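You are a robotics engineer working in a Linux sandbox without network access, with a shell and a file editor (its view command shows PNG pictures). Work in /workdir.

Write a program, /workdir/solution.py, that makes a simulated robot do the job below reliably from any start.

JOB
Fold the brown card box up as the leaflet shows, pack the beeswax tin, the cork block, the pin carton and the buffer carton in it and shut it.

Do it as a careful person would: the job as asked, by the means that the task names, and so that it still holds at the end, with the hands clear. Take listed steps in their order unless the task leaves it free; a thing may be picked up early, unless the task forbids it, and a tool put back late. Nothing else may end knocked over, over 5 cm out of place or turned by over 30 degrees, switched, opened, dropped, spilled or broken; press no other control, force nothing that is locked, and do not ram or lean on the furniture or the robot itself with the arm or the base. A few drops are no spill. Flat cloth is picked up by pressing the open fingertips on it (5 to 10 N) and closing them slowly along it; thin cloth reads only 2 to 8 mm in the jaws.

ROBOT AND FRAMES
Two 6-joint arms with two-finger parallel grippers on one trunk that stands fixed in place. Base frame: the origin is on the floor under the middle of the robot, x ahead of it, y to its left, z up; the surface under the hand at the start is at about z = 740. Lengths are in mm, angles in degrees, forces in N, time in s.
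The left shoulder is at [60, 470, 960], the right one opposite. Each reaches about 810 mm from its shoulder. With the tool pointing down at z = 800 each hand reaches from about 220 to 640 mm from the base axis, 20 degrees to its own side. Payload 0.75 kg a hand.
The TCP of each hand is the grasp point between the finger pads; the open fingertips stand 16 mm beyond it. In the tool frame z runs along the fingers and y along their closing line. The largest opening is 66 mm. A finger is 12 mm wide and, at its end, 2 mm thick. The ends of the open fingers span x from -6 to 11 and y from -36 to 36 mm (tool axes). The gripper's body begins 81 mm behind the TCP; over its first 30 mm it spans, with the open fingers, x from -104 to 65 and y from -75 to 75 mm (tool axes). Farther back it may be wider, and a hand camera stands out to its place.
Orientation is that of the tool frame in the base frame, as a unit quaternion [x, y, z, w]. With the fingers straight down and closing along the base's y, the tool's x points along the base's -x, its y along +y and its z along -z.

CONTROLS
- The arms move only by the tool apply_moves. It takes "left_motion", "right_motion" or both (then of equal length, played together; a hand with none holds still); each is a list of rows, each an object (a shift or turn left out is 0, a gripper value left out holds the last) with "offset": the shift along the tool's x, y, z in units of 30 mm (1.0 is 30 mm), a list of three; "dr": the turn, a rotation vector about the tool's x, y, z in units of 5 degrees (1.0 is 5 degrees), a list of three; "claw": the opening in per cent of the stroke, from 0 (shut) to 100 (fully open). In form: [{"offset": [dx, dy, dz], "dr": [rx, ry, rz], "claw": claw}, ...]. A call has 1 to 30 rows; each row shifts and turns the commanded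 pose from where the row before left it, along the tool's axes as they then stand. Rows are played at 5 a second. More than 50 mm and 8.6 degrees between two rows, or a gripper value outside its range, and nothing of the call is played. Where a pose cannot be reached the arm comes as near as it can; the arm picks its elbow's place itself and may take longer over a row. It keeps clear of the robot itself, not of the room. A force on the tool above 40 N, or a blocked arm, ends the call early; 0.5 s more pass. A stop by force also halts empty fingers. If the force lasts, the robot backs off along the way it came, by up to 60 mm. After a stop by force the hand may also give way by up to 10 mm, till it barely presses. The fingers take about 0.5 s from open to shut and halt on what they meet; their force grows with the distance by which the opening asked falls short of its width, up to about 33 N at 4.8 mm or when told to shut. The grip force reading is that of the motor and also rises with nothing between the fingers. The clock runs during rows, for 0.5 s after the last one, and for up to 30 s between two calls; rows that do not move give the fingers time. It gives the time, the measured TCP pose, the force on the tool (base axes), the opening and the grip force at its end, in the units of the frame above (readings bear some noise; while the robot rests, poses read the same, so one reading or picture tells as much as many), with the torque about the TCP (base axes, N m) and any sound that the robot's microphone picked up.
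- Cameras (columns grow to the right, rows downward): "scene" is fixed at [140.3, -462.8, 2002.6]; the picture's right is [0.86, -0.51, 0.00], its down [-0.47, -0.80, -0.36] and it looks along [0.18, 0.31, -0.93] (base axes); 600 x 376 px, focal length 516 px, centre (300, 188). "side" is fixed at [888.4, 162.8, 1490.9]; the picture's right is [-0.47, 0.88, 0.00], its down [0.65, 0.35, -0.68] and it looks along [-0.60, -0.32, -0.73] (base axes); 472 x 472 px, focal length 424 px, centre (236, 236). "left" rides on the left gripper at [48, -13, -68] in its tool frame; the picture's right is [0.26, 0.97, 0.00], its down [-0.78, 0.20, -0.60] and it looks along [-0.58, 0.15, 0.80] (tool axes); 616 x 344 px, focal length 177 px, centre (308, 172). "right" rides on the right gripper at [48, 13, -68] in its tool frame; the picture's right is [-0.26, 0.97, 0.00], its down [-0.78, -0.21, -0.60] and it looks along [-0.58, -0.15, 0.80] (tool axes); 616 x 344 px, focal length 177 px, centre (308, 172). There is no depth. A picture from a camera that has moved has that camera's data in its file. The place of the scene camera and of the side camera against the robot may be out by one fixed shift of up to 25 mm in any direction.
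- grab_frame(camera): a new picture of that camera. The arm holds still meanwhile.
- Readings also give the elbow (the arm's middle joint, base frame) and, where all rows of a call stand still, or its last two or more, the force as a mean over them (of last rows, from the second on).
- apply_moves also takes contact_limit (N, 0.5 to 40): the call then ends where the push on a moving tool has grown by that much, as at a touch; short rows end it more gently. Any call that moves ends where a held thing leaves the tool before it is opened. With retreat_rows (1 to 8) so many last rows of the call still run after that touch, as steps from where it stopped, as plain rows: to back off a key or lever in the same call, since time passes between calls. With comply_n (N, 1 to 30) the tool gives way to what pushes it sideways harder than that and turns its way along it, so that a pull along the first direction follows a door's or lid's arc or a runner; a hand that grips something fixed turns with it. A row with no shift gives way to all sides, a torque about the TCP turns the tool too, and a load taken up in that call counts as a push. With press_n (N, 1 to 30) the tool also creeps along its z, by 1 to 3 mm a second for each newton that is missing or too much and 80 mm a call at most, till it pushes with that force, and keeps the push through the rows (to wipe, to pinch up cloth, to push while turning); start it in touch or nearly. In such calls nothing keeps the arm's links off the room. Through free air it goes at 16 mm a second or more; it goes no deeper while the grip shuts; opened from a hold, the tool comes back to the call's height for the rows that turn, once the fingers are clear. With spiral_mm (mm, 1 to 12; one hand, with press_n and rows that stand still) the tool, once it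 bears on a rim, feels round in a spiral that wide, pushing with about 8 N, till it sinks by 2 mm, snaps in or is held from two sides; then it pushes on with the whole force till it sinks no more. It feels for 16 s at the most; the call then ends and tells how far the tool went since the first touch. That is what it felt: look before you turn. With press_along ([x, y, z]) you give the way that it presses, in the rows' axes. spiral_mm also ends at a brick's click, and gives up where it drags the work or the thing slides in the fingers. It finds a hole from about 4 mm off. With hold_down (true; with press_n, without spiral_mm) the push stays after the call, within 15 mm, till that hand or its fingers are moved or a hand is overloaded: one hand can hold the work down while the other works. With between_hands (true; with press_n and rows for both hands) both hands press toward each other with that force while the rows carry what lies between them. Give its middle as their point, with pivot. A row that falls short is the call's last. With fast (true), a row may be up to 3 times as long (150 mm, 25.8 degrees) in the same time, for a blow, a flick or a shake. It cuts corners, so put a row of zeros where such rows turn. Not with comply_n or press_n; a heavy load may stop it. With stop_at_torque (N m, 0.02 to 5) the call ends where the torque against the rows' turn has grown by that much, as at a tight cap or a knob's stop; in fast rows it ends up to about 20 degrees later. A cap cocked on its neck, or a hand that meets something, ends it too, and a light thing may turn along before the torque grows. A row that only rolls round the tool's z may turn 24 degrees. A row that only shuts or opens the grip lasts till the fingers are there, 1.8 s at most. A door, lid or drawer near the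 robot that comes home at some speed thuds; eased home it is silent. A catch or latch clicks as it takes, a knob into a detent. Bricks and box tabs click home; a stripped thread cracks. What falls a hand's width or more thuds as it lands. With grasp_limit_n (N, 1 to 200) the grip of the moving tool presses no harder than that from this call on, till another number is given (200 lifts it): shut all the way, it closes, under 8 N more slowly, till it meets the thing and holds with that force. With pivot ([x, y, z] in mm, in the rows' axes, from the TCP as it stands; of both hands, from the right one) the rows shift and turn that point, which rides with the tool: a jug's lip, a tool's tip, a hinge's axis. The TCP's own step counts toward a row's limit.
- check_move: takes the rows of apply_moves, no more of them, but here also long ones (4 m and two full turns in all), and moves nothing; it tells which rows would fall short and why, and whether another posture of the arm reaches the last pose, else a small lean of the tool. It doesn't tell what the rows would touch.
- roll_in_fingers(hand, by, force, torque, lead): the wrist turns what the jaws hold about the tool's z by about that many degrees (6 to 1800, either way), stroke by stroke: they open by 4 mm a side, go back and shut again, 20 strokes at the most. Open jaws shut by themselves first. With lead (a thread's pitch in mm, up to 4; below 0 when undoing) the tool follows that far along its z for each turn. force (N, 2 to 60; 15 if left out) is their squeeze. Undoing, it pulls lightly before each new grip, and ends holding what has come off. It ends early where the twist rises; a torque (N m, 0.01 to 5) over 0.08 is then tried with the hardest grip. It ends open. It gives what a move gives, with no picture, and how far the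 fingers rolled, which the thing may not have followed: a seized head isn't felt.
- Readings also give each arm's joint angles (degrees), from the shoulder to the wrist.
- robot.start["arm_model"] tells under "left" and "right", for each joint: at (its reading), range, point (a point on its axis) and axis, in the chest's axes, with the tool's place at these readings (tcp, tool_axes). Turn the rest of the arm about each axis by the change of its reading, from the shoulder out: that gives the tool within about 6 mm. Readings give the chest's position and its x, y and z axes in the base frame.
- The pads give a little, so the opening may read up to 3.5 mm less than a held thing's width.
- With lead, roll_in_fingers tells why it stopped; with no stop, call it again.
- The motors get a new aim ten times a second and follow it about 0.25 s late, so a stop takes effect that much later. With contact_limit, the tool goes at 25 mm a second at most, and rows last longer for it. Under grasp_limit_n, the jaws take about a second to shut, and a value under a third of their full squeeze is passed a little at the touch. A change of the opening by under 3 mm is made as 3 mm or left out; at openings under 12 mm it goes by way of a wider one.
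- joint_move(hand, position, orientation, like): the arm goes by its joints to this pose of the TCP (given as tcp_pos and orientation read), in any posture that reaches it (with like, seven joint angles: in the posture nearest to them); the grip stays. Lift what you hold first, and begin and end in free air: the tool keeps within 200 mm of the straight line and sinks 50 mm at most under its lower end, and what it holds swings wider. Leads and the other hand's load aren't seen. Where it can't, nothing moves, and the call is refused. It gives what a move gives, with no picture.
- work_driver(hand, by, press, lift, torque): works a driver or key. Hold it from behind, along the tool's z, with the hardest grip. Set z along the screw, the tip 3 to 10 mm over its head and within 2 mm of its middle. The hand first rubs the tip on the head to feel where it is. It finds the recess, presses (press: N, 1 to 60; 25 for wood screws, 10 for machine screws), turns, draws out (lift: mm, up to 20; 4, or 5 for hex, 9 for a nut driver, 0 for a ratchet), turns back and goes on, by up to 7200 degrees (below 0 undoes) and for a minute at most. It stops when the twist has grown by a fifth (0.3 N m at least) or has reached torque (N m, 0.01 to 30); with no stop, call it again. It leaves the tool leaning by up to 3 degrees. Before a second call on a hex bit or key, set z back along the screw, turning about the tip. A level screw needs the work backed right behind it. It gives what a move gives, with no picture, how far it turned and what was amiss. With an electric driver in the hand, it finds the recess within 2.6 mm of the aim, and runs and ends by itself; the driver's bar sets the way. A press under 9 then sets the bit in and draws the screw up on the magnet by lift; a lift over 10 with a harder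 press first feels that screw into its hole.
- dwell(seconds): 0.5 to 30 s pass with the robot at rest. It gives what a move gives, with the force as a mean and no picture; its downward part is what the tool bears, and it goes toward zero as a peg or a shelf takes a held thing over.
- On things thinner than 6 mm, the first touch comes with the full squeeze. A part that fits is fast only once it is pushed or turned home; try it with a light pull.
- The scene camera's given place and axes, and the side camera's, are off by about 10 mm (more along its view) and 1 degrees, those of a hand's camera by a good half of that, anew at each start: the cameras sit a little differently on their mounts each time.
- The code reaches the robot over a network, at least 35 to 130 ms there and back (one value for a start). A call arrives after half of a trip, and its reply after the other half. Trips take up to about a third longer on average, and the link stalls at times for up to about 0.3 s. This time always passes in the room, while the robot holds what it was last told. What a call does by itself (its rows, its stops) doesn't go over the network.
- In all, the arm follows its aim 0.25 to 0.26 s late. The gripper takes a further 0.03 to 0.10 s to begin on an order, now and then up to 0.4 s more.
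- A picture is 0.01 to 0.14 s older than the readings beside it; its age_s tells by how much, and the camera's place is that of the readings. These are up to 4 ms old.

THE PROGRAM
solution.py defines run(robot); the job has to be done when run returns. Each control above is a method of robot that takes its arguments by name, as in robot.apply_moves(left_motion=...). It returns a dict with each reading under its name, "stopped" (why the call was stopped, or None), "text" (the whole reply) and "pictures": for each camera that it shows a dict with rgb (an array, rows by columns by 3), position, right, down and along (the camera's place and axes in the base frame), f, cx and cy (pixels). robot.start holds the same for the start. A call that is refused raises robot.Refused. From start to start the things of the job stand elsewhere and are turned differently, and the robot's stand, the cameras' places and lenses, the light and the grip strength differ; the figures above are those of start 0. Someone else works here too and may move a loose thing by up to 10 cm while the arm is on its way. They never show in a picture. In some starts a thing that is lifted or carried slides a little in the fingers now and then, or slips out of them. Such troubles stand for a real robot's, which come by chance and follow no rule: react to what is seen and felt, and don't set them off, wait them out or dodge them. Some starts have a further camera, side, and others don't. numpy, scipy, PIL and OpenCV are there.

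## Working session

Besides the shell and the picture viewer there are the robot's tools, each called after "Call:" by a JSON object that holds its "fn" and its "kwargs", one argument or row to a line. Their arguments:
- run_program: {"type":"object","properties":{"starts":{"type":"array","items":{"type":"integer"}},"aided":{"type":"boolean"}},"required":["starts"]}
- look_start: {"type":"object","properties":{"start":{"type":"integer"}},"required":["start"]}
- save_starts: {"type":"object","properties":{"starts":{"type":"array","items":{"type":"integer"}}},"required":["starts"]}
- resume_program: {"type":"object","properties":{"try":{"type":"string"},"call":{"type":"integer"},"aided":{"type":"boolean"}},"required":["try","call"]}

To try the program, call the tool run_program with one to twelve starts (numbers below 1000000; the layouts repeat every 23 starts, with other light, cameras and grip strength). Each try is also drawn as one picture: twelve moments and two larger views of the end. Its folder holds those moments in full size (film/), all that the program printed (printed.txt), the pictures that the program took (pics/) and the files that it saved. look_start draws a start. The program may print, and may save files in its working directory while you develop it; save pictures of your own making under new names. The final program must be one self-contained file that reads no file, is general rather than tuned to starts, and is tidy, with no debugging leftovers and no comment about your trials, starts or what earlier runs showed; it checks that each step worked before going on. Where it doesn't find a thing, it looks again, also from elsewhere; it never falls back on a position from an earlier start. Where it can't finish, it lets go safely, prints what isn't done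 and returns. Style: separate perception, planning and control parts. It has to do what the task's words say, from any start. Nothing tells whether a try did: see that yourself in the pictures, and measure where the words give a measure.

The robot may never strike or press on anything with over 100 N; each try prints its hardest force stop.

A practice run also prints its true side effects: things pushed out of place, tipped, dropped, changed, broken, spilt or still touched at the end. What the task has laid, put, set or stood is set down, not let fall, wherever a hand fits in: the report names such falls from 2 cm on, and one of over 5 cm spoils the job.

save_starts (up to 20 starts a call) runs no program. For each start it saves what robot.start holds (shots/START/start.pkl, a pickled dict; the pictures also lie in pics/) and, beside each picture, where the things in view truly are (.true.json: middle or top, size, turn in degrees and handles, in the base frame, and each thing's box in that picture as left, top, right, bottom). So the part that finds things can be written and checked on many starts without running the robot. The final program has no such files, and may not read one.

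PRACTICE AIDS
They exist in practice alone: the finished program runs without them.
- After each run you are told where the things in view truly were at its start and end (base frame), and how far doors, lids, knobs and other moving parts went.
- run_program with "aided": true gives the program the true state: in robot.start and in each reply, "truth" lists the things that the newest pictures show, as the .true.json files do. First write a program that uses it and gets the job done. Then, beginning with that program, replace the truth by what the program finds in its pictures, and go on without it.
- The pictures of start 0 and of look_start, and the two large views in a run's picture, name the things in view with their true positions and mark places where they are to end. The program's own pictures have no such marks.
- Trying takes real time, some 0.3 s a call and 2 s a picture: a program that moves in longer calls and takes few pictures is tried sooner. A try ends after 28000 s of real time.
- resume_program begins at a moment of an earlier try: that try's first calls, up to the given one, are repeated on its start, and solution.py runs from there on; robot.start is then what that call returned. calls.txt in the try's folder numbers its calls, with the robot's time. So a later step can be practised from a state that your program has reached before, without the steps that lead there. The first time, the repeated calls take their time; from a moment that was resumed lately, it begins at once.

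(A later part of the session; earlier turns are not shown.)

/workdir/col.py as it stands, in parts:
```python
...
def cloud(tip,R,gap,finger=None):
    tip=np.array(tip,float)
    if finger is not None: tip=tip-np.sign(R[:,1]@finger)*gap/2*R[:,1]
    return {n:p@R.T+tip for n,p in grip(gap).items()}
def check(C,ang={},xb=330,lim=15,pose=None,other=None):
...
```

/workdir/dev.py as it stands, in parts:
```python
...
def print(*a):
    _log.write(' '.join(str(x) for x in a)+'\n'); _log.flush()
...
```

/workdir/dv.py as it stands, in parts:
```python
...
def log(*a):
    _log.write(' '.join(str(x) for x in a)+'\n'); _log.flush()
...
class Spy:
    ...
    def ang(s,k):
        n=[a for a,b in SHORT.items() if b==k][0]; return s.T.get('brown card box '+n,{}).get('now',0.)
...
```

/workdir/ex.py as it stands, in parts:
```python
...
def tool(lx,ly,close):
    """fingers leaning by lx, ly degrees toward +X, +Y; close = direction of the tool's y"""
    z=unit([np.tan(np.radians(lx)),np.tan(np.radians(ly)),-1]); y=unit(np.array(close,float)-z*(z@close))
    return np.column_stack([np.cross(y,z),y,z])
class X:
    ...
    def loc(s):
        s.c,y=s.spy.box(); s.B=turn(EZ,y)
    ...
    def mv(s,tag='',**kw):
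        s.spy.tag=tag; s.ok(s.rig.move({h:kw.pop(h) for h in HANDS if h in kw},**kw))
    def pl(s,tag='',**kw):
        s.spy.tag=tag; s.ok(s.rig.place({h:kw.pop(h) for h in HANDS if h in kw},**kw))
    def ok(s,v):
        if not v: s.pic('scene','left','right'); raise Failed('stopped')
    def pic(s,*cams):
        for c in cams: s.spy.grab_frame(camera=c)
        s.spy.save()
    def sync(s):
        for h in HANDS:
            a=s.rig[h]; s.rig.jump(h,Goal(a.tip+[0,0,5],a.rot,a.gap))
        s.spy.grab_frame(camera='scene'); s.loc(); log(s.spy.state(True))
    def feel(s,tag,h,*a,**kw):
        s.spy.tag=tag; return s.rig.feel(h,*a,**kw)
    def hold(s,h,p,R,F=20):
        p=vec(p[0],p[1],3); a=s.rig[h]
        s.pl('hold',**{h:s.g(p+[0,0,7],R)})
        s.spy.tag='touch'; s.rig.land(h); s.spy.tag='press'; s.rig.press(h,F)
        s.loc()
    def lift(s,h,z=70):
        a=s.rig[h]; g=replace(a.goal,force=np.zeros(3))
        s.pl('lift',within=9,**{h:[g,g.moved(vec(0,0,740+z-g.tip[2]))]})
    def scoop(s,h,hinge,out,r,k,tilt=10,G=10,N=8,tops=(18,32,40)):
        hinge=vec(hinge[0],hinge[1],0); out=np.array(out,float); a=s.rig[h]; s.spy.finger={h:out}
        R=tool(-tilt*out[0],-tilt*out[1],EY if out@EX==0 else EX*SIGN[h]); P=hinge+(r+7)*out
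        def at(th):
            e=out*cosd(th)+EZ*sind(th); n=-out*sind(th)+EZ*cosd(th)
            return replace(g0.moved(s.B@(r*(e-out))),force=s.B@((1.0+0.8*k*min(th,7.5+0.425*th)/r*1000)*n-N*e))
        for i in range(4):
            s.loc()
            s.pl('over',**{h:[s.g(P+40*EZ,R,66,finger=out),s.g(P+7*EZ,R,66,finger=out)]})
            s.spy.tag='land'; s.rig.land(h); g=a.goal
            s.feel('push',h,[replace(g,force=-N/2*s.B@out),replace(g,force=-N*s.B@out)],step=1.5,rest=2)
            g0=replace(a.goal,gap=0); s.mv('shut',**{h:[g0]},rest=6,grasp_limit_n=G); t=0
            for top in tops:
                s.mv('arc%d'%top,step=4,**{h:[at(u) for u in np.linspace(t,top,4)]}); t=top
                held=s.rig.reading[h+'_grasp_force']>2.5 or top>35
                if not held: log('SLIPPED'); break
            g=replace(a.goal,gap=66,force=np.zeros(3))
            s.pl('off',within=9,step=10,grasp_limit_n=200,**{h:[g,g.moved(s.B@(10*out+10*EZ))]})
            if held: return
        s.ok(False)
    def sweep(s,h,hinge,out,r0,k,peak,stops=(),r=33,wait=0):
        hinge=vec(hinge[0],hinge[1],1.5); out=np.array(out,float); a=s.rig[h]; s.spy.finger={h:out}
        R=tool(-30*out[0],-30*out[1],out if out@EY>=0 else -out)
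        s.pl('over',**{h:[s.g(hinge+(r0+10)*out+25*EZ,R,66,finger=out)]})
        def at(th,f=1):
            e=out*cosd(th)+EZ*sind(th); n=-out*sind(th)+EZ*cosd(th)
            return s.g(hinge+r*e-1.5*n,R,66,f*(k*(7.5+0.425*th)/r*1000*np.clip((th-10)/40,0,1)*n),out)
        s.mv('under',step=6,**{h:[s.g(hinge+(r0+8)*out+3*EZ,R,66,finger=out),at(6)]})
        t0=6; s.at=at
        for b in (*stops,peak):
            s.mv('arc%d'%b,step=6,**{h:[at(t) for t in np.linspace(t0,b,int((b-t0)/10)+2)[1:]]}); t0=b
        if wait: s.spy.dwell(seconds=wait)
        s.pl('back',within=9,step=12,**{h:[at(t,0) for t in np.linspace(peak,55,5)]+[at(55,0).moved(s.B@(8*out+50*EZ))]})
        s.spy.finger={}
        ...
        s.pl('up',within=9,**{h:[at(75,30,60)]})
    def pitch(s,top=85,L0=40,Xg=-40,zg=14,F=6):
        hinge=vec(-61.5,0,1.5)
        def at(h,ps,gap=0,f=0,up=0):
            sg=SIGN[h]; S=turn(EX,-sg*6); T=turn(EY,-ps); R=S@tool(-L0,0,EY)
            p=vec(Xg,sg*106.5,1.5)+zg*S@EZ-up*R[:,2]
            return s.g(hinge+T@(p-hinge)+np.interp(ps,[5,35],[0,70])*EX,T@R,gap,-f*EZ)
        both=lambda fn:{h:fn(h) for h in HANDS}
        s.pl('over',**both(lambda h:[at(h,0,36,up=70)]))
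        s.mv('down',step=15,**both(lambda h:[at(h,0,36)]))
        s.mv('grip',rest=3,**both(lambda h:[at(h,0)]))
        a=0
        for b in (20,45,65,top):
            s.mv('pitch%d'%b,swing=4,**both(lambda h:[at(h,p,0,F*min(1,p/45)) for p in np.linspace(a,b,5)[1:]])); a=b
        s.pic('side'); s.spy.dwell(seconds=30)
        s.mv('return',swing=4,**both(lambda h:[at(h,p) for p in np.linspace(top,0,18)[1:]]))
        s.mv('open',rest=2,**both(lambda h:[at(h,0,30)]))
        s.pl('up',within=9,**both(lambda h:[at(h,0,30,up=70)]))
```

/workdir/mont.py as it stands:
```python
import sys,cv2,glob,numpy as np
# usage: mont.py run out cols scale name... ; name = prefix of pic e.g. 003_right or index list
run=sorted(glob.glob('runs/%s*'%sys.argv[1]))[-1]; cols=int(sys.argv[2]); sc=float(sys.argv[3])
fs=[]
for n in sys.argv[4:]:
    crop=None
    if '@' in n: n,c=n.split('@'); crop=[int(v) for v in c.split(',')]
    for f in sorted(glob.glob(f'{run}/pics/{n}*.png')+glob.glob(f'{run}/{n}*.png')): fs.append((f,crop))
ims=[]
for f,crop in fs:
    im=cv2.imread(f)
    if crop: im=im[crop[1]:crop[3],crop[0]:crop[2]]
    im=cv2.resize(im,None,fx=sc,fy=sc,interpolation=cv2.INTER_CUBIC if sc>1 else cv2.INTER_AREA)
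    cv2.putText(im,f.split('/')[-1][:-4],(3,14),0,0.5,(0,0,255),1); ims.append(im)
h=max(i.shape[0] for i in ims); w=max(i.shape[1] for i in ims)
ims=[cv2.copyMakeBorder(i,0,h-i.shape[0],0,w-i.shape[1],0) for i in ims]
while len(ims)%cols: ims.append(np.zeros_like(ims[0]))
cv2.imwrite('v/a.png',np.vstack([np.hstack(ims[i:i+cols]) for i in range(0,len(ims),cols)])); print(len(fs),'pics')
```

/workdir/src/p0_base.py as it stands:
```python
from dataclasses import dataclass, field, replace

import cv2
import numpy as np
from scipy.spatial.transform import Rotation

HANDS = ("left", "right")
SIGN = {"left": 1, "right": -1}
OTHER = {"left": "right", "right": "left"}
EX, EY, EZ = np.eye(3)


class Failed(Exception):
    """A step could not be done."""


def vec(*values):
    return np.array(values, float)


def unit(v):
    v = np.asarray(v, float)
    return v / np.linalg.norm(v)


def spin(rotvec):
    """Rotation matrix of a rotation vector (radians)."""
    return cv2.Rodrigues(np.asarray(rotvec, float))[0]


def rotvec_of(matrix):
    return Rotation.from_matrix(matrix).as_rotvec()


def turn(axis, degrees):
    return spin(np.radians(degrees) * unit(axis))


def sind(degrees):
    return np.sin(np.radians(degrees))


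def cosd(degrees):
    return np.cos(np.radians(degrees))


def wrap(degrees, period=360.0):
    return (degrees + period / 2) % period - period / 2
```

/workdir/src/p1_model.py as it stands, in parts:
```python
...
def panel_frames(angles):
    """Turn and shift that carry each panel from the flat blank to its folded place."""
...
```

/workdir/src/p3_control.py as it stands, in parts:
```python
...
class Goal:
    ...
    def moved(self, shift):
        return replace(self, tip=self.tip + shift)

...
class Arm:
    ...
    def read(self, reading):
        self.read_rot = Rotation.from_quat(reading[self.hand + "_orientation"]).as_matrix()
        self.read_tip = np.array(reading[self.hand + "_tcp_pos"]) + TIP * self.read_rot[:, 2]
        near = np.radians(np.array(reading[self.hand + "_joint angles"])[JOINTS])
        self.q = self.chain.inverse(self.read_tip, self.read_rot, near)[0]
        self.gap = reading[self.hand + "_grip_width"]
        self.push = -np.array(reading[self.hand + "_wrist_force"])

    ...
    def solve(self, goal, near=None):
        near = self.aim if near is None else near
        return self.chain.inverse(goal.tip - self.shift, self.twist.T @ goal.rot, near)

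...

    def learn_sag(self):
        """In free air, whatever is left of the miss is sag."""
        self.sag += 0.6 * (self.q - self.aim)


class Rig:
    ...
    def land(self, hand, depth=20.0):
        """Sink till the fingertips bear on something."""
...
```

```bash
cd /workdir; python - <<'E'
s=open('ex.py').read()
a=s.index("    def scoop("); b=s.index("    def sweep(")
s=s[:a]+'''    def scoop(s,h,hinge,out,r,k,tilt=10,N=7,tops=(14,28,45)):
        hinge=vec(hinge[0],hinge[1],0); out=np.array(out,float); a=s.rig[h]; s.spy.finger={h:out}
        R=tool(-tilt*out[0],-tilt*out[1],EY if out@EX==0 else EX*SIGN[h]); P=hinge+(r+7)*out
        e=lambda th:s.B@(out*cosd(th)+EZ*sind(th))
        F=lambda th:(1.0+0.8*k*min(th,7.5+0.425*th)/r*1000)*e(th+90)-N*e(th)
        for i in range(4):
            s.loc()
            s.pl('over',**{h:[s.g(P+40*EZ,R,66,finger=out),s.g(P+7*EZ,R,66,finger=out)]})
            s.spy.tag='land'; s.rig.land(h); z0=a.tip[2]
            s.feel('slide',h,a.goal.moved(-13*e(0)),step=1.5,rest=2)
            s.mv('load',**{h:replace(a.goal,force=-N*e(0)-2*EZ)}); p0=a.tip; t=0
            for top in tops:
                g=a.goal
                s.mv('arc%d'%top,step=4,**{h:[replace(g.moved(r*(e(u)-e(t))),force=F(u)) for u in np.linspace(t,top,4)]})
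                p=a.tip-p0+r*e(0); p[2]=a.tip[2]-z0; t=np.degrees(np.arctan2(p[2],p@e(0))); rr=np.hypot(p[2],p@e(0)); log('   t %.0f r %.1f'%(t,rr))
                held=rr>r-7
                if not held: log('SLIPPED'); break
            g=replace(a.goal,force=np.zeros(3))
            s.pl('off',within=9,step=10,**{h:[g.moved(8*e(0)),g.moved(22*e(0)+10*EZ)]})
            if held: return
        s.ok(False)
'''+s[b:]
open('ex.py','w').write(s)
E
```

```text
(no output)
```

Call:
{"fn": "run_program", "kwargs": {
  "starts": [18],
  "aided": true
}}

```text
start 18: the program crashed; ended at 17 s after 15 calls; force stops 1, the hardest at 40 N; side effects: none; picture: runs/027_start18/film.png
truly, at the start (base frame, mm): brown card box middle [319.0, -54.0, 741.0], turned -85.0 degrees; beeswax tin middle [325.0, 183.0, 758.0], turned 134.0 degrees; brown card box inside top [321.0, -54.0, 743.0], turned -85.0 degrees; cork block middle [385.0, 240.0, 758.0], turned 142.0 degrees; pin carton middle [312.0, -390.0, 758.0], turned 54.0 degrees; buffer carton middle [384.0, -433.0, 758.0], turned 65.0 degrees; brown card box left side middle [308.0, 74.0, 741.0], turned to 0.0 degrees (shut 90.0, open 0.0); brown card box left back ear middle [391.0, 80.0, 741.0], turned to 0.0 degrees (shut 90.0, open 0.0); brown card box left front ear middle [223.0, 67.0, 741.0], turned to -0.0 degrees (shut 90.0, open 0.0); finish goods board middle [360.0, 216.0, 744.0], turned 134.0 degrees; brown card box right side middle [330.0, -182.0, 741.0], turned to 0.0 degrees (shut 90.0, open 0.0); brown card box left lid wing middle [473.0, 77.0, 741.0], turned to 0.0 degrees (shut 90.0, open 0.0); brown card box back wall middle [402.0, -47.0, 741.0], turned to -0.0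 degrees (shut 90.0, open 0.0); brown card box right back ear middle [412.0, -174.0, 741.0], turned to 0.0 degrees (shut 90.0, open 0.0); brown card box right front ear middle [245.0, -188.0, 741.0], turned to -0.0 degrees (shut 90.0, open 0.0); brown card box front wall middle [236.0, -61.0, 741.0], turned to -0.0 degrees (shut 90.0, open 0.0)
truly, at the end (base frame, mm): brown card box middle [321.0, -59.0, 741.0], turned -86.0 degrees; beeswax tin middle [325.0, 183.0, 758.0], turned 134.0 degrees; brown card box inside top [323.0, -59.0, 743.0], turned -86.0 degrees; cork block middle [385.0, 240.0, 758.0], turned 142.0 degrees; pin carton middle [312.0, -390.0, 758.0], turned 54.0 degrees; buffer carton middle [384.0, -433.0, 758.0], turned 65.0 degrees; brown card box left side middle [312.0, 69.0, 742.0], turned to 0.5 degrees (shut 90.0, open 0.0); brown card box right side middle [331.0, -187.0, 742.0], turned to 0.1 degrees (shut 90.0, open 0.0); brown card box left front ear middle [227.0, 63.0, 742.0], turned to 0.0 degrees (shut 90.0, open 0.0); brown card box left back ear middle [394.0, 75.0, 742.0], turned to 0.1 degrees (shut 90.0, open 0.0); brown card box front wall middle [238.0, -65.0, 742.0], turned to 0.0 degrees (shut 90.0, open 0.0); brown card box back wall middle [404.0, -53.0, 742.0], turned to 0.0 degrees (shut 90.0, open 0.0); brown card box right back ear middle [413.0, -180.0, 742.0], turned to 0.1 degrees (shut 90.0, open 0.0); brown card box wall top middle [213.0, -67.0, 742.0], turned to -0.0 degrees (shut 90.0, open 0.0); brown card box right front ear middle [245.0, -193.0, 742.0], turned to 0.1 degrees (shut 90.0, open 0.0); brown card box inner wall middle [189.0, -68.0, 742.0], turned to -0.0 degrees (shut 90.0, open 0.0)
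truly, parts that move: brown card box left side turns from 90 (shut) to 0 (open) degrees: 0 at the start, 0 to 0.5 on the way, 0.5 at the end; brown card box left back ear turns from 90 (shut) to 0 (open) degrees: 0 at the start, 0 to 0.1 on the way, 0.1 at the end; brown card box left front ear turns from 90 (shut) to 0 (open) degrees: -0 at the start, -0 to -0 on the way, 0 at the end; brown card box right side turns from 90 (shut) to 0 (open) degrees: 0 at the start, 0 to 0.1 on the way, 0.1 at the end; brown card box left lid wing turns from 90 (shut) to 0 (open) degrees: 0 at the start, 0 to 0 on the way, 0 at the end; brown card box back wall turns from 90 (shut) to 0 (open) degrees: -0 at the start, -0 to 0.1 on the way, 0 at the end; brown card box right back ear turns from 90 (shut) to 0 (open) degrees: 0 at the start, 0 to 0.1 on the way, 0.1 at the end; brown card box right front ear turns from 90 (shut) to 0 (open) degrees: -0 at the start, -0 to 0.1 on the way, 0.1 at the end
Traceback (most recent call last):
  File "solution.py", line 6, in run
    x.side(h); x.pic('scene'); x.loc(); x.ok(x.spy.ang(h[0].upper()+'S')>60)
    ~~~~~~^^^
  File "/workdir/ex.py", line 80, in side
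    s.scoop(h,(0,sg*106.5),sg*EY,43.2,0.0062)
    ~~~~~~~^^^^^^^^^^^^^^^^^^^^^^^^^^^^^^^^^^
  File "/workdir/ex.py", line 52, in scoop
    s.mv('arc%d'%top,step=4,**{h:[replace(g.moved(r*(e(u)-e(t))),force=F(u)) for u in np.linspace(t,top,4)]})
    ~~~~^^^^^^^^^^^^^^^^^^^^^^^^^^^^^^^^^^^^^^^^^^^^^^^^^^^^^^^^^^^^^^^^^^^^^^^^^^^^^^^^^^^^^^^^^^^^^^^^^^^^^
  File "/workdir/ex.py", line 17, in mv
    s.spy.tag=tag; s.ok(s.rig.move({h:kw.pop(h) for h in HANDS if h in kw},**kw))
                   ~~~~^^^^^^^^^^^^^^^^^^^^^^^^^^^^^^^^^^^^^^^^^^^^^^^^^^^^^^^^^^
  File "/workdir/ex.py", line 21, in ok
    if not v: s.pic('scene','left','right'); raise Failed('stopped')
                                             ^^^^^^^^^^^^^^^^^^^^^^^
p0_base.Failed: stopped
```

```bash
cd /workdir; ./L | tail -n +10 | grep -v -E "hold|touch|over|ready|lift|press|pic"
```

```text
#9 land L(0.3,155.7,-0.9) e(0.2,-0.9,-7.9) P(1,-0,-6)   |  
#10 slide L(0.1,153.2,-0.6) e(1.5,9.3,-0.6) P(6,-14,-6)   | box=320,-53,741/y5/t0 
#11 load L(0.9,153.4,-0.7) e(2.3,8.4,0.1) P(6,-24,-14)   | box=320,-54,741/y5/t0 
#12 arc14 L(-1.2,155.0,0.1) e(2.9,6.5,-9.2) P(0,0,-1)   | box=321,-59,741/y4/t0 LS=0.5 stopped in row 3 (right hand): the force on the tool passed its limit at 40 N (the reading
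```

```bash
cd /workdir; python - <<'E'
s=open('src/p3_control.py').read()
s=s.replace('''    def learn_sag(self):''','''    def adopt(self, force):
        """The goal of staying where the tip has come to bear, pushing with this force."""
        self.goal = replace(self.goal, tip=self.tip, force=force)
        self.aim = self.solve(self.goal)[0]
        return self.goal

    def learn_sag(self):''')
open('src/p3_control.py','w').write(s)
s=open('ex.py').read()
s=s.replace("replace(a.goal,force=-N*e(0)-2*EZ)}","a.adopt(-N*e(0)-2*EZ)}").replace("tilt=10,N=7","tilt=10,N=10").replace("moved(-13*e(0))","moved(-11*e(0))")
open('ex.py','w').write(s)
E
```

```text
(no output)
```

Call:
{"fn": "run_program", "kwargs": {
  "starts": [18],
  "aided": true
}}

```text
start 18: the program ran to its end; ended at 271 s after 89 calls; force stops 0; side effects: none; picture: runs/028_start18/film.png
truly, at the start (base frame, mm): brown card box middle [319.0, -54.0, 741.0], turned -85.0 degrees; beeswax tin middle [325.0, 183.0, 758.0], turned 134.0 degrees; brown card box inside top [321.0, -54.0, 743.0], turned -85.0 degrees; cork block middle [385.0, 240.0, 758.0], turned 142.0 degrees; pin carton middle [312.0, -390.0, 758.0], turned 54.0 degrees; buffer carton middle [384.0, -433.0, 758.0], turned 65.0 degrees; brown card box left side middle [308.0, 74.0, 741.0], turned to 0.0 degrees (shut 90.0, open 0.0); brown card box left back ear middle [391.0, 80.0, 741.0], turned to 0.0 degrees (shut 90.0, open 0.0); brown card box left front ear middle [223.0, 67.0, 741.0], turned to -0.0 degrees (shut 90.0, open 0.0); finish goods board middle [360.0, 216.0, 744.0], turned 134.0 degrees; brown card box right side middle [330.0, -182.0, 741.0], turned to 0.0 degrees (shut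 90.0, open 0.0); brown card box left lid wing middle [473.0, 77.0, 741.0], turned to 0.0 degrees (shut 90.0, open 0.0); brown card box back wall middle [402.0, -47.0, 741.0], turned to -0.0 degrees (shut 90.0, open 0.0); brown card box right back ear middle [412.0, -174.0, 741.0], turned to 0.0 degrees (shut 90.0, open 0.0); brown card box right front ear middle [245.0, -188.0, 741.0], turned to -0.0 degrees (shut 90.0, open 0.0); brown card box front wall middle [236.0, -61.0, 741.0], turned to -0.0 degrees (shut 90.0, open 0.0)
truly, at the end (base frame, mm): brown card box middle [330.0, -59.0, 742.0], turned -83.0 degrees; beeswax tin middle [325.0, 183.0, 758.0], turned 134.0 degrees; brown card box inside top [331.0, -59.0, 743.0], turned -83.0 degrees; cork block middle [385.0, 240.0, 758.0], turned 142.0 degrees; pin carton middle [312.0, -390.0, 758.0], turned 54.0 degrees; buffer carton middle [384.0, -433.0, 758.0], turned 65.0 degrees; brown card box left side middle [317.0, 52.0, 763.0], turned to 77.6 degrees (shut 90.0, open 0.0); brown card box right side middle [342.0, -168.0, 763.0], turned to 80.2 degrees (shut 90.0, open 0.0); brown card box left back ear middle [399.0, 61.0, 762.0], turned to 0.1 degrees (shut 90.0, open 0.0); brown card box right back ear middle [424.0, -159.0, 763.0], turned to -0.0 degrees (shut 90.0, open 0.0); brown card box right front ear middle [272.0, -151.0, 767.0], turned to 69.6 degrees (shut 90.0, open 0.0); brown card box left front ear middle [251.0, 20.0, 768.0], turned to 65.9 degrees (shut 90.0, open 0.0); brown card box back wall middle [412.0, -49.0, 742.0], turned to -0.0 degrees (shut 90.0, open 0.0); brown card box front wall middle [250.0, -68.0, 753.0], turned to 31.1 degrees (shut 90.0, open 0.0); brown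 card box wall top middle [229.0, -70.0, 766.0], turned to 1.3 degrees (shut 90.0, open 0.0); brown card box left lid wing middle [479.0, 77.0, 742.0], turned to 0.0 degrees (shut 90.0, open 0.0)
truly, parts that move: brown card box left side turns from 90 (shut) to 0 (open) degrees: 0 at the start, 0 to 131.2 on the way, 77.6 at the end; brown card box left back ear turns from 90 (shut) to 0 (open) degrees: 0 at the start, 0 to 0.2 on the way, 0.1 at the end; brown card box left front ear turns from 90 (shut) to 0 (open) degrees: -0 at the start, -0 to 106.2 on the way, 65.9 at the end; brown card box right side turns from 90 (shut) to 0 (open) degrees: 0 at the start, 0 to 137.1 on the way, 80.2 at the end; brown card box left lid wing turns from 90 (shut) to 0 (open) degrees: 0 at the start, 0 to 0 on the way, 0 at the end; brown card box back wall turns from 90 (shut) to 0 (open) degrees: -0 at the start, -0.2 to 2.8 on the way, -0 at the end; brown card box right back ear turns from 90 (shut) to 0 (open) degrees: 0 at the start, -5.7 to 0.1 on the way, -0 at the end; brown card box right front ear turns from 90 (shut) to 0 (open) degrees: -0 at the start, -5.7 to 102.4 on the way, 69.6 at the end
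```

```bash
cd /workdir; ./L | tail -n +10 | grep -v -E "hold|touch|over|ready|lift|press|pic"
```

```text
#9 land L(-0.0,155.8,-0.9) e(-0.1,-0.8,-7.9) P(0,1,-4)   |  
#10  L(-0.0,155.8,-0.8) e(-0.1,-0.8,0.1) P(0,0,-5)   |  
#11 slide L(0.5,153.2,-0.7) e(0.8,7.4,-0.6) P(4,-11,-5)   |  
#12 load L(-0.1,152.7,-1.0) e(0.4,-0.7,0.1) P(4,-18,-15)   | box=320,-53,741/y5/t0 
#13 arc14 L(-1.8,152.8,8.2) e(1.7,-2.3,-0.7) P(1,-10,4)   | box=321,-56,741/y4/t0 LS=12.7 
   t 13 r 41.3
#14 arc28 L(-1.7,147.6,20.9) e(1.6,-3.3,1.7) P(-0,-12,1)   | LS=31 
   t 32 r 41.7
#15 arc45 L(-1.4,138.5,32.4) e(1.8,-6.3,5.8) P(1,-10,-4)   | LS=51 
   t 52 r 42.9
#16 off L(-4.6,165.2,39.2) e(-0.8,-1.8,2.2) P(-2,4,2)   | LS=21 
#18  L(-3.0,162.8,29.6) e(1.6,0.1,3.2) P(-1,2,2)   |  
#19  L(-2.6,161.3,30.4) e(2.1,-1.3,4.2) P(-1,2,0)   |  
#20 under L(-6.7,143.2,-0.4) e(-2.5,0.6,-4.1) P(1,-2,-2)   |  
#21 arc125 L(-8.7,87.0,25.4) e(-5.8,-4.8,-3.9) P(-1,-4,-4)   | LS=128 
#22   | box=320,-56,741/y4/t0 LS=131 
#23 back L(-6.9,138.5,71.3) e(-3.7,0.6,-6.8) P(-2,2,2)   | LS=78 
#31 land R(-2.1,-157.8,-0.5) e(-2.1,-1.2,-7.6) P(2,3,-7)   |  
#32 slide R(2.2,-148.8,0.0) e(2.5,-3.1,0.4) P(3,4,-2)   |  
#33 load R(2.4,-148.2,-0.1) e(0.2,0.5,0.0) P(3,12,-4)   |  
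#34 arc14 R(1.0,-147.3,8.0) e(1.5,1.2,-2.1) P(1,12,4)   | box=322,-55,741/y5/t0 RS=11.0 
   t 12 r 42.2
#35 arc28 R(1.4,-142.6,20.4) e(1.8,1.7,-1.0) P(2,11,2)   | RS=29 
   t 30 r 42.3
#36 arc45 R(1.4,-133.6,31.5) e(1.6,3.8,1.4) P(2,10,-3)   | RS=48 
   t 50 r 42.6
#37 off R(0.3,-159.5,40.3) e(0.4,-0.2,-0.2) P(-2,-2,3)   | RS=19.6 
#39 under R(0.9,-143.0,4.5) e(3.7,-2.6,1.0) P(2,4,-1)   | RS=24 
#40 arc125 R(-6.7,-80.8,29.6) e(-5.4,8.8,0.3) P(1,6,-3)   | RS=135 RFE=-0.5 RBE=-0.5 
#41   | box=322,-54,741/y5/t0 RS=137 RFE=-5.7 RBE=-5.7 
#42 back R(-2.8,-135.4,78.7) e(-0.3,1.0,1.0) P(-0,-1,3)   | RS=82 RFE=-0.8 RBE=-0.8 
#50 down R(-89,-114,26) e(-0.8,0.6,0.3) P(-0,-1,-2) w50  |  
#51 grip R(-88,-107,26) e(-0.0,1.4,0.6) P(1,1,0) w2  | RS=86 RFE=-2.4 
#52 ear104 R(-53,-76,27) e(-1.7,3.2,-0.7) P(2,1,2) w2  | RS=89 RFE=102 
#53   |  
#54 back R(-67,-77,27) e(-1.0,2.1,-0.2) P(-1,-4,4) w2  | RS=87 RFE=74 
#55 open R(-67,-77,27) e(-1.1,1.8,-0.2) P(-2,-4,2) w30  | RS=82 RFE=60 
#56 up R(-67,-83,89) e(-1.3,0.9,1.5) P(-0,0,2) w30  |  
#64 down L(-89,114,24) e(-0.6,0.2,-1.9) P(0,-1,-2) w50  |  
#65 grip L(-89,111,23) e(-0.4,2.4,-2.4) P(3,-8,-3) w2  | LS=85 LFE=4.9 
#66 ear104 L(-45,80,26) e(6.1,0.5,-1.4) P(-1,-1,1) w2  | LS=84 LFE=106 
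#67   | box=322,-55,741/y5/t0 LS=85 
#68 back L(-61,79,26) e(3.7,-0.2,-1.6) P(-2,3,5) w2  | LS=84 LFE=77 
#69 open L(-63,78,27) e(2.0,-0.9,-0.4) P(-1,4,3) w30  | LS=78 LFE=63 
#70 up L(-63,82,88) e(1.9,-1.1,0.6) P(-0,1,1) w30  |  
#74 down L(-39,108,16) e(1.1,-0.4,0.2) P(-1,1,-2) w36 R(-40,-109,15) e(-0.4,-0.9,-0.4) P(-1,-1,-2) w36  |  
#75 grip L(-39,115,14) e(0.9,2.1,-1.0) P(0,-4,-6) w2 R(-43,-108,14) e(0.6,-4.9,-1.9) P(-1,3,-6) w2  | box=325,-59,741/y6/t0 LS=83 RS=84 LFE=62 
#76 pitch20 L(-40,114,20) e(-1.2,2.3,-1.6) P(-3,1,-1) w2 R(-46,-108,21) e(0.6,-4.6,-0.8) P(-2,-1,-1) w2  | box=355,-55,762/y7/t19 LS=82 RS=82 RFE=61 FW=18.4 WT=0.7 
#77 pitch45 L(-36,114,23) e(-0.6,2.9,-3.3) P(-2,4,-2) w2 R(-44,-108,26) e(-1.1,-2.8,-0.9) P(-0,-0,-5) w2  | box=376,-52,770/y7/t27 LS=80 RS=80 LFE=64 RFE=63 FW=25 WT=1.8 
#78 pitch65 L(-27,110,29) e(3.1,-0.5,2.3) P(-1,2,-7) w2 R(-46,-102,27) e(-4.0,3.2,0.6) P(2,-2,-6) w2  | box=364,-52,785/y8/t45 RS=87 LFE=77 RFE=84 FW=45 WT=1.4 
#79 pitch85 L(-17,104,36) e(3.6,-6.4,12.2) P(-1,1,-18) w2 R(-42,-104,23) e(-2.4,0.4,-1.5) P(5,3,-13) w2  | box=350,-53,797/y10/t64 RS=90 LFE=83 RFE=88 FW=65 
#81   | box=350,-52,797/y10/t65 
#82 return L(-38,114,19) e(13.2,2.5,3.8) P(3,-8,-3) w2 R(-40,-109,19) e(14.7,-4.7,4.0) P(2,6,-2) w2  | box=336,-57,745/y6/t3 LS=82 RS=84 LFE=72 RFE=75 RBE=-0.7 FW=31 BW=2.8 
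#83  L(-39,115,17) e(4.3,2.5,1.7) P(3,-7,-6) w2 R(-42,-108,16) e(5.4,-4.8,0.6) P(2,5,-2) w2  | box=329,-58,744/y6/t2 RS=83 RFE=74 RBE=-0.6 BW=2.0 
#84 open L(-39,115,16) e(3.3,1.2,0.4) P(2,-4,-1) w30 R(-48,-102,16) e(1.9,-0.4,0.1) P(3,2,-2) w30  | box=330,-59,742/y7/t0 LS=78 RS=80 LFE=66 RFE=70 RBE=0 WT=1.3 BW=0 
#85 up L(3,118,71) e(0.9,-0.1,2.4) P(-0,1,2) w30 R(-5,-109,70) e(0.6,-0.0,1.2) P(-1,-0,2) w30  |  
```

```bash
cd /workdir; python - <<'E'
s=open('ex.py').read()
a=s.index("    def pitch(")
s=s[:a]+'''    def pitch(s,top=88,L0=42,Xg=-46,zg=21,F=11,extra=8):
        hinge=vec(-61.5,0,1.5)
        def at(h,ps,gap=0,f=0,up=0,back=False):
            sg=SIGN[h]; S=turn(EX,-sg*5); T=turn(EY,-ps); R=S@tool(-L0,0,EY)
            p=vec(Xg,sg*106.5,1.5)+zg*S@EZ-up*R[:,2]
            dx=np.interp(ps,[10,40],[0,60]) if back else np.interp(ps,[5,22,45,top],[0,80,80,60])
            return s.g(hinge+T@(p-hinge)+dx*EX,turn(EY,-np.interp(ps,[15,40],[0,extra]))@T@R,gap,-f*EZ)
        both=lambda fn:{h:fn(h) for h in HANDS}
        s.pl('over',**both(lambda h:[at(h,0,36,up=70)]))
        s.mv('down',step=15,**both(lambda h:[at(h,0,36)]))
        s.mv('grip',rest=3,**both(lambda h:[at(h,0)]))
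        a=0
        for b in (22,45,65,top):
            s.mv('pitch%d'%b,swing=4,step=12,**both(lambda h:[at(h,p,0,np.interp(p,[22,55],[0,F])) for p in np.linspace(a,b,5)[1:]])); a=b
        s.pic('side'); s.spy.dwell(seconds=30)
        s.mv('return',swing=4,**both(lambda h:[at(h,p,back=True) for p in np.linspace(top,0,18)[1:]]))
        s.mv('open',rest=2,**both(lambda h:[at(h,0,30)]))
        s.pl('up',within=9,**both(lambda h:[at(h,0,30,up=70)]))
    def roll(s,h,Y=42,rB=27):
        from p1_model import panel_frames
        sg=SIGN[h]; o=OTHER[h]; fw0=s.spy.ang('FW')
        s.pl('ready',within=9,**{o:s.g((10,-sg*50,90),tool(0,20*sg,-sg*EX)),h:s.g((-60,sg*(Y+20),130),tool(0,-15*sg,sg*EX))})
        s.hold(o,(10,-sg*50),tool(0,20*sg,-sg*EX),20); s.spy.finger={h:EX}
        def at(fw,al,xA=None,lean=0,off=0,F=0):
            T,t=panel_frames({'front wall':fw,'wall top':al/2,'inner wall':al/2})['inner wall']
            B=T@vec(-111.1-rB,sg*Y,-off)+t; R=tool(lean,-15*sg,sg*EX)
            return s.g(B,R,0 if xA is None else np.clip((B[0]-xA)/cosd(lean),0,66),F*T@EZ,EX)
        s.pl('over',**{h:[at(fw0,0,off=16).moved(45*EZ),at(fw0,0,off=16).moved(14*EZ)]})
        s.mv('down',step=8,**{h:[at(fw0,0,off=16).moved(3*EZ)]})
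        s.mv('fw',step=8,**{h:[at(t,0,off=6,F=3) for t in np.linspace(fw0,90,4)]})
        s.mv('a45',step=8,**{h:[at(90,25,None,5,3,4),at(90,50,-60,10,1,5)]})
        s.mv('a90',step=8,**{h:[at(90,70,-80,15,F=6),at(90,90,-82,15,F=7)]})
        s.mv('a120',step=6,**{h:[at(90,105,-72,15,F=8),at(90,120,-64,12,F=8)]}); s.pic('side',o)
        s.mv('a150',step=6,**{h:[at(90,135,-63,8),at(90,150,-63,3)]})
        s.mv('a180',step=4,**{h:[at(90,165,-63,0),at(90,180,-63,0)]})
        s.mv('pinch',rest=5,**{h:replace(s.rig[h].goal,gap=0)}); s.pic('side',o)
        g=replace(s.rig[h].goal,gap=40); s.mv('open',rest=2,**{h:g}); s.spy.finger={}
        s.lift(h,100); s.lift(o,100)
'''
open('ex.py','w').write(s)
E
python - <<'E'
import sys; sys.path.insert(0,'/workdir')
from col import *
for sg in (1,-1): print(tool(0,-15*sg,sg*EX)[:,0].round(1), tool(0,20*sg,-sg*EX)[:,0].round(1))
E
cat > solution.py <<'E'
import sys; sys.path.insert(0,'/workdir')
from ex import *
def run(robot):
    x=X(robot,72); x.sync()
    x.pitch(); x.pic('scene'); x.loc(); x.ok(x.spy.ang('FW')>42)
    x.roll('left'); x.pic('scene','left','right','side')
E
sed -n 70,74p runs/028_start18/calls.txt; grep -n -E "^#7[0-4]" runs/028_start18/log.txt | cut -c1-40
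```

```text
[ 0.   1.  -0.3] [ 0.  -0.9 -0.3]
[ 0.  -1.  -0.3] [ 0.   0.9 -0.3]
70 211.7 s apply_moves
71 213.5 s apply_moves
72 213.6 s grab_frame
73 216.8 s apply_moves
74 218.4 s apply_moves
77:#70 up L(-63,82,88) e(1.9,-1.1,0.6) P
78:#71 lift R(22,-45,72) e(1.9,-0.4,1.8)
79:#72  pic scene |  
80:#73 over L(4,112,68) e(-0.6,-1.2,-0.4
81:#74 down L(-39,108,16) e(1.1,-0.4,0.2
```

```bash
cd /workdir; sed -i 's/tool(0,20\*sg,-sg\*EX)/tool(0,20*sg,sg*EX)/g; s/-15\*sg,sg\*EX)/-15*sg,-sg*EX)/g; s/else EX\*SIGN\[h\]/else -EX*SIGN[h]/' ex.py; grep -n "EX)" ex.py | grep tool | cut -c1-170
```

```text
118:        s.pl('ready',within=9,**{o:s.g((10,-sg*50,90),tool(0,20*sg,sg*EX)),h:s.g((-60,sg*(Y+20),130),tool(0,-15*sg,-sg*EX))})
119:        s.hold(o,(10,-sg*50),tool(0,20*sg,sg*EX),20); s.spy.finger={h:EX}
122:            B=T@vec(-111.1-rB,sg*Y,-off)+t; R=tool(lean,-15*sg,-sg*EX)
```

Call:
{"fn": "resume_program", "kwargs": {
  "try": "028_start18",
  "call": 72,
  "aided": true
}}

```text
start 18: the program crashed; ended at 274 s after 22 calls; force stops 0; side effects: none; picture: runs/029_start18/film.png
truly, at the start (base frame, mm): brown card box middle [319.0, -54.0, 741.0], turned -85.0 degrees; beeswax tin middle [325.0, 183.0, 758.0], turned 134.0 degrees; brown card box inside top [321.0, -54.0, 743.0], turned -85.0 degrees; cork block middle [385.0, 240.0, 758.0], turned 142.0 degrees; pin carton middle [312.0, -390.0, 758.0], turned 54.0 degrees; buffer carton middle [384.0, -433.0, 758.0], turned 65.0 degrees; brown card box left side middle [308.0, 74.0, 741.0], turned to 0.0 degrees (shut 90.0, open 0.0); brown card box left back ear middle [391.0, 80.0, 741.0], turned to 0.0 degrees (shut 90.0, open 0.0); brown card box left front ear middle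 [223.0, 67.0, 741.0], turned to -0.0 degrees (shut 90.0, open 0.0); finish goods board middle [360.0, 216.0, 744.0], turned 134.0 degrees; brown card box right side middle [330.0, -182.0, 741.0], turned to 0.0 degrees (shut 90.0, open 0.0); brown card box left lid wing middle [473.0, 77.0, 741.0], turned to 0.0 degrees (shut 90.0, open 0.0); brown card box back wall middle [402.0, -47.0, 741.0], turned to -0.0 degrees (shut 90.0, open 0.0); brown card box right back ear middle [412.0, -174.0, 741.0], turned to 0.0 degrees (shut 90.0, open 0.0); brown card box right front ear middle [245.0, -188.0, 741.0], turned to -0.0 degrees (shut 90.0, open 0.0); brown card box front wall middle [236.0, -61.0, 741.0], turned to -0.0 degrees (shut 90.0, open 0.0)
truly, at the end (base frame, mm): brown card box middle [332.0, -57.0, 741.0], turned -83.0 degrees; beeswax tin middle [325.0, 183.0, 758.0], turned 134.0 degrees; brown card box inside top [333.0, -57.0, 743.0], turned -83.0 degrees; cork block middle [385.0, 240.0, 758.0], turned 142.0 degrees; pin carton middle [312.0, -390.0, 758.0], turned 54.0 degrees; buffer carton middle [384.0, -433.0, 758.0], turned 65.0 degrees; brown card box left side middle [319.0, 54.0, 763.0], turned to 76.9 degrees (shut 90.0, open 0.0); brown card box right side middle [344.0, -166.0, 763.0], turned to 79.8 degrees (shut 90.0, open 0.0); brown card box left back ear middle [401.0, 63.0, 762.0], turned to 0.6 degrees (shut 90.0, open 0.0); brown card box right front ear middle [277.0, -148.0, 767.0], turned to 75.4 degrees (shut 90.0, open 0.0); brown card box left front ear middle [256.0, 21.0, 768.0], turned to 72.4 degrees (shut 90.0, open 0.0); brown card box right back ear middle [426.0, -157.0, 763.0], turned to -0.6 degrees (shut 90.0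, open 0.0); brown card box front wall middle [254.0, -66.0, 756.0], turned to 42.0 degrees (shut 90.0, open 0.0); brown card box back wall middle [414.0, -47.0, 741.0], turned to 0.0 degrees (shut 90.0, open 0.0); brown card box wall top middle [236.0, -68.0, 773.0], turned to 1.2 degrees (shut 90.0, open 0.0); brown card box inner wall middle [218.0, -70.0, 790.0], turned to 0.2 degrees (shut 90.0, open 0.0)
truly, parts that move: brown card box left side turns from 90 (shut) to 0 (open) degrees: 0 at the start, 0 to 131.2 on the way, 76.9 at the end; brown card box left back ear turns from 90 (shut) to 0 (open) degrees: 0 at the start, 0 to 0.6 on the way, 0.6 at the end; brown card box left front ear turns from 90 (shut) to 0 (open) degrees: -0 at the start, -0 to 106.2 on the way, 72.4 at the end; brown card box right side turns from 90 (shut) to 0 (open) degrees: 0 at the start, 0 to 137.1 on the way, 79.8 at the end; brown card box left lid wing turns from 90 (shut) to 0 (open) degrees: 0 at the start, 0 to 0.8 on the way, 0.8 at the end; brown card box back wall turns from 90 (shut) to 0 (open) degrees: -0 at the start, -0.2 to 2.9 on the way, 0 at the end; brown card box right back ear turns from 90 (shut) to 0 (open) degrees: 0 at the start, -5.7 to 0.1 on the way, -0.6 at the end; brown card box right front ear turns from 90 (shut) to 0 (open) degrees: -0 at the start, -5.7 to 102.4 on the way, 75.4 at the end
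Traceback (most recent call last):
  File "solution.py", line 5, in run
    x.pitch(); x.pic('scene'); x.loc(); x.ok(x.spy.ang('FW')>42)
                                        ~~~~^^^^^^^^^^^^^^^^^^^^
  File "/workdir/ex.py", line 21, in ok
    if not v: s.pic('scene','left','right'); raise Failed('stopped')
                                             ^^^^^^^^^^^^^^^^^^^^^^^
p0_base.Failed: stopped
```

```bash
cd /workdir; ./L | tail -n +5 | grep -v -E "hold|touch|ready|pic"
```

```text
#76 over L(0,113,74) e(-0.5,0.0,-0.7) P(4,-3,-2) w36 R(2,-112,73) e(0.8,0.8,-1.1) P(4,2,-0) w36  |  
#77 down L(-47,109,22) e(-0.9,0.9,-0.8) P(-0,-1,-1) w36 R(-45,-109,22) e(1.2,-0.7,0.0) P(-1,0,-1) w36  |  
#78 grip L(-48,116,21) e(-1.1,2.3,-1.5) P(2,-4,-6) w2 R(-48,-108,21) e(2.7,-5.0,-1.2) P(-1,3,-6) w2  | box=326,-59,741/y6/t0 LS=84 RS=85 LFE=62 
#79 pitch22 L(-50,115,27) e(-1.9,2.0,0.1) P(-1,1,-2) w2 R(-54,-109,30) e(1.7,-5.4,2.9) P(-1,1,-4) w2  | box=400,-51,768/y7/t23 LS=83 RS=82 LFE=63 RFE=61 FW=19.2 WT=3.6 
#80 pitch45 L(-42,113,25) e(-1.4,1.5,-2.2) P(-3,6,-1) w2 R(-52,-105,30) e(-0.3,-0.4,2.3) P(-4,-3,-5) w2  | box=384,-51,785/y8/t45 LS=81 RS=86 LFE=78 RFE=83 FW=46 WT=1.4 
#81 pitch65 L(-27,109,27) e(4.9,-2.7,2.1) P(-4,6,-11) w2 R(-50,-103,22) e(-3.7,1.4,-2.0) P(1,-1,-12) w2  | box=359,-53,798/y9/t66 LS=80 RS=89 LFE=84 RFE=88 FW=67 
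#82 pitch88 L(-18,105,26) e(15.6,-6.2,8.3) P(-4,8,-14) w2 R(-41,-107,15) e(3.3,-1.4,-3.1) P(-3,-2,-7) w2  | box=340,-54,802/y8/t81 LS=81 RS=88 LFE=88 RFE=89 FW=81 
#84   | box=337,-54,802/y8/t83 LS=80 FW=83 
#85 return L(-45,116,29) e(5.6,5.2,6.3) P(4,-5,-1) w2 R(-45,-109,30) e(9.5,-3.0,7.4) P(2,3,-1) w2  | box=330,-56,747/y6/t3 LS=84 RS=84 LFE=79 RFE=80 RBE=-0.7 FW=43 WT=1.3 BW=1.7 
#86  L(-42,116,37) e(8.7,3.0,14.2) P(12,-16,-21) w2 R(-46,-107,36) e(12.5,-3.9,13.4) P(6,8,-16) w2  | box=332,-57,751/y7/t7 LS=85 LFE=81 FW=42 BW=2.9 
#87 open L(-36,117,28) e(14.7,4.4,5.3) P(0,-1,-2) w30 R(-43,-106,33) e(15.2,-2.5,10.6) P(3,4,-10) w30  | box=332,-57,746/y7/t4 LS=77 RS=82 LFE=73 RFE=78 LBE=0.6 RBE=-0.6 
#88 up L(17,121,68) e(20.6,5.4,-6.2) P(5,-5,-2) w30 R(5,-112,71) e(16.3,-2.0,-3.3) P(4,2,-1) w30  | box=332,-57,741/y7/t0 RS=80 LFE=72 RFE=75 BW=0 LW=0.8 
#89  L(4,125,64) e(7.5,9.0,-10.3) P(-3,4,2) w30 R(-7,-115,66) e(5.1,-4.8,-8.0) P(-5,-3,3) w30  | WT=1.2 
#90  L(1,123,70) e(4.8,6.8,-4.3) P(-4,6,2) w30 R(-10,-114,71) e(1.9,-4.1,-2.8) P(-6,-3,1) w30  |  
```

```bash
cd /workdir; python - <<'E'
from col import *
A=dict(LS=80,RS=80,LFE=68,RFE=68)
print('lateral approach, FW=28')
for lx,ly,yaw in((-15,-35,0),(-25,-35,0),(-20,-40,15),(-20,-42,0),(-25,-42,0),(-15,-42,20)):
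  R=tool(lx,ly,turn(EZ,yaw)@EY)
  for th,r in((28,50),(45,55),(70,60)):
    e=vec(-cosd(th),0,sind(th)); n=vec(sind(th),0,cosd(th))
    p=vec(-61.5,88,1.5)+r*e-(18 if th<30 else 14)*n
    print(lx,ly,yaw,th,f'{p.round()}',check(cloud(p,R,66,EY),dict(A,FW=th),xb=325,lim=10))
print('pitch')
for L,ps,xh in((42,0,265),(35,0,265),(35,5,265),(-25,52,345),(-35,62,345),(-35,62,380),(-45,72,400),(-54,83,330)):
    T=turn(EY,-ps); h=vec(-61.5,0,1.5); S=turn(EX,-5); pose=(T,h-T@h)
    print(L,ps,xh,check(cloud(h+T@(vec(-46,108,22)-h),S@tool(-L,0,EY),3),dict(A,LS=85,FW=ps),xb=xh+61.5,pose=pose,lim=12))
E
```

```text
lateral approach, FW=28
-15 -35 0 28 [-114.   88.    9.] f+/FW -1, f+/WT -1, f+/IW -1, f+/PLAT 17, body/PLAT 7, cam/PLAT -11
-15 -35 0 45 [-110.   88.   30.] f+/FW 7, f+/WT 1, f+/IW -1, body/PLAT 11, cam/PLAT 8
-15 -35 0 70 [-95.  88.  53.] f+/WT 10, f+/IW -1, f-/IW 4
-25 -35 0 28 [-114.   88.    9.] f+/FW -1, f+/WT -1, f+/IW -1, body/PLAT 18, cam/PLAT 4
-25 -35 0 45 [-110.   88.   30.] f+/FW 5, f+/WT -1, f+/IW -1, cam/PLAT 20
-25 -35 0 70 [-95.  88.  53.] f+/WT 9, f+/IW -1, f-/IW 6
-20 -40 15 28 [-114.   88.    9.] f+/FW 1, f+/WT 1, f+/IW -1, f+/PLAT 14, body/PLAT 2, cam/PLAT 3
-20 -40 15 45 [-110.   88.   30.] f+/FW 8, f+/WT 1, f+/IW -1, f+/PLAT 18, body/PLAT 6
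-20 -40 15 70 [-95.  88.  53.] f+/WT 10, f+/IW -1
-20 -42 0 28 [-114.   88.    9.] f+/FW -1, f+/WT -0, f+/IW 1, f+/PLAT 18, body/PLAT 9, cam/PLAT -6
-20 -42 0 45 [-110.   88.   30.] f+/FW 6, f+/WT 0, f+/IW -1, body/PLAT 13, cam/PLAT 8
-20 -42 0 70 [-95.  88.  53.] f+/WT 9, f+/IW -1
-25 -42 0 28 [-114.   88.    9.] f+/FW -1, f+/WT 0, f+/IW 0, body/PLAT 14, cam/PLAT 2
-25 -42 0 45 [-110.   88.   30.] f+/FW 5, f+/WT -1, f+/IW -1, body/PLAT 18, cam/PLAT 14
-25 -42 0 70 [-95.  88.  53.] f+/WT 8, f+/IW -1
-15 -42 20 28 [-114.   88.    9.] f+/FW 2, f+/WT 2, f+/IW -1, f+/PLAT 7, body/PLAT -6, cam/PLAT -1
-15 -42 20 45 [-110.   88.   30.] f+/FW 9, f+/WT 2, f+/IW 0, f+/PLAT 10, body/PLAT -2, cam/PLAT 17
-15 -42 20 70 [-95.  88.  53.] f+/IW 0, body/PLAT 13
pitch
42 0 265 f+/LS -0, f+/LFE 7, f-/LS 0, f-/LFE 7, d405/LBE -1
35 0 265 f+/LS -0, f+/LFE 7, f-/LS 0, f-/LFE 7, d405/LBE 7
35 5 265 f+/LS -0, f+/LFE 7, f-/LS 0, f-/LFE 7, d405/LBE -1
-25 52 345 f+/LS -1, f+/LFE 6, f-/LS -0, f-/LFE 6
-35 62 345 f+/LS -1, f+/LFE 6, f-/LS -0, f-/LFE 6
-35 62 380 f+/LS -1, f+/LFE 6, f-/LS -0, f-/LFE 6
-45 72 400 f+/LS -1, f+/LFE 6, f-/LS -0, f-/LFE 6
-54 83 330 f+/LS -1, f+/LFE 6, f-/LS -0, f-/LFE 7, body/PLAT 13, cam/PLAT 11, wrist/PLAT -25
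```

```bash
cd /workdir; ls runs/029_start18/pics | grep png | tr '\n' ' '; python mont.py 029 1 2 '*_side' >/dev/null; python - <<'E'
import cv2,glob
f=sorted(glob.glob('/workdir/runs/029_start18/pics/*_side.png')); print(f)
im=cv2.imread(f[-1]); cv2.imwrite('/workdir/v/a.png',cv2.resize(im,None,fx=2,fy=2,interpolation=cv2.INTER_CUBIC))
E
```

```text
091_scene.png 094_scene.png 103_side.png 112_scene.png 113_scene.png 114_left.png 115_right.png ['/workdir/runs/029_start18/pics/103_side.png']
```

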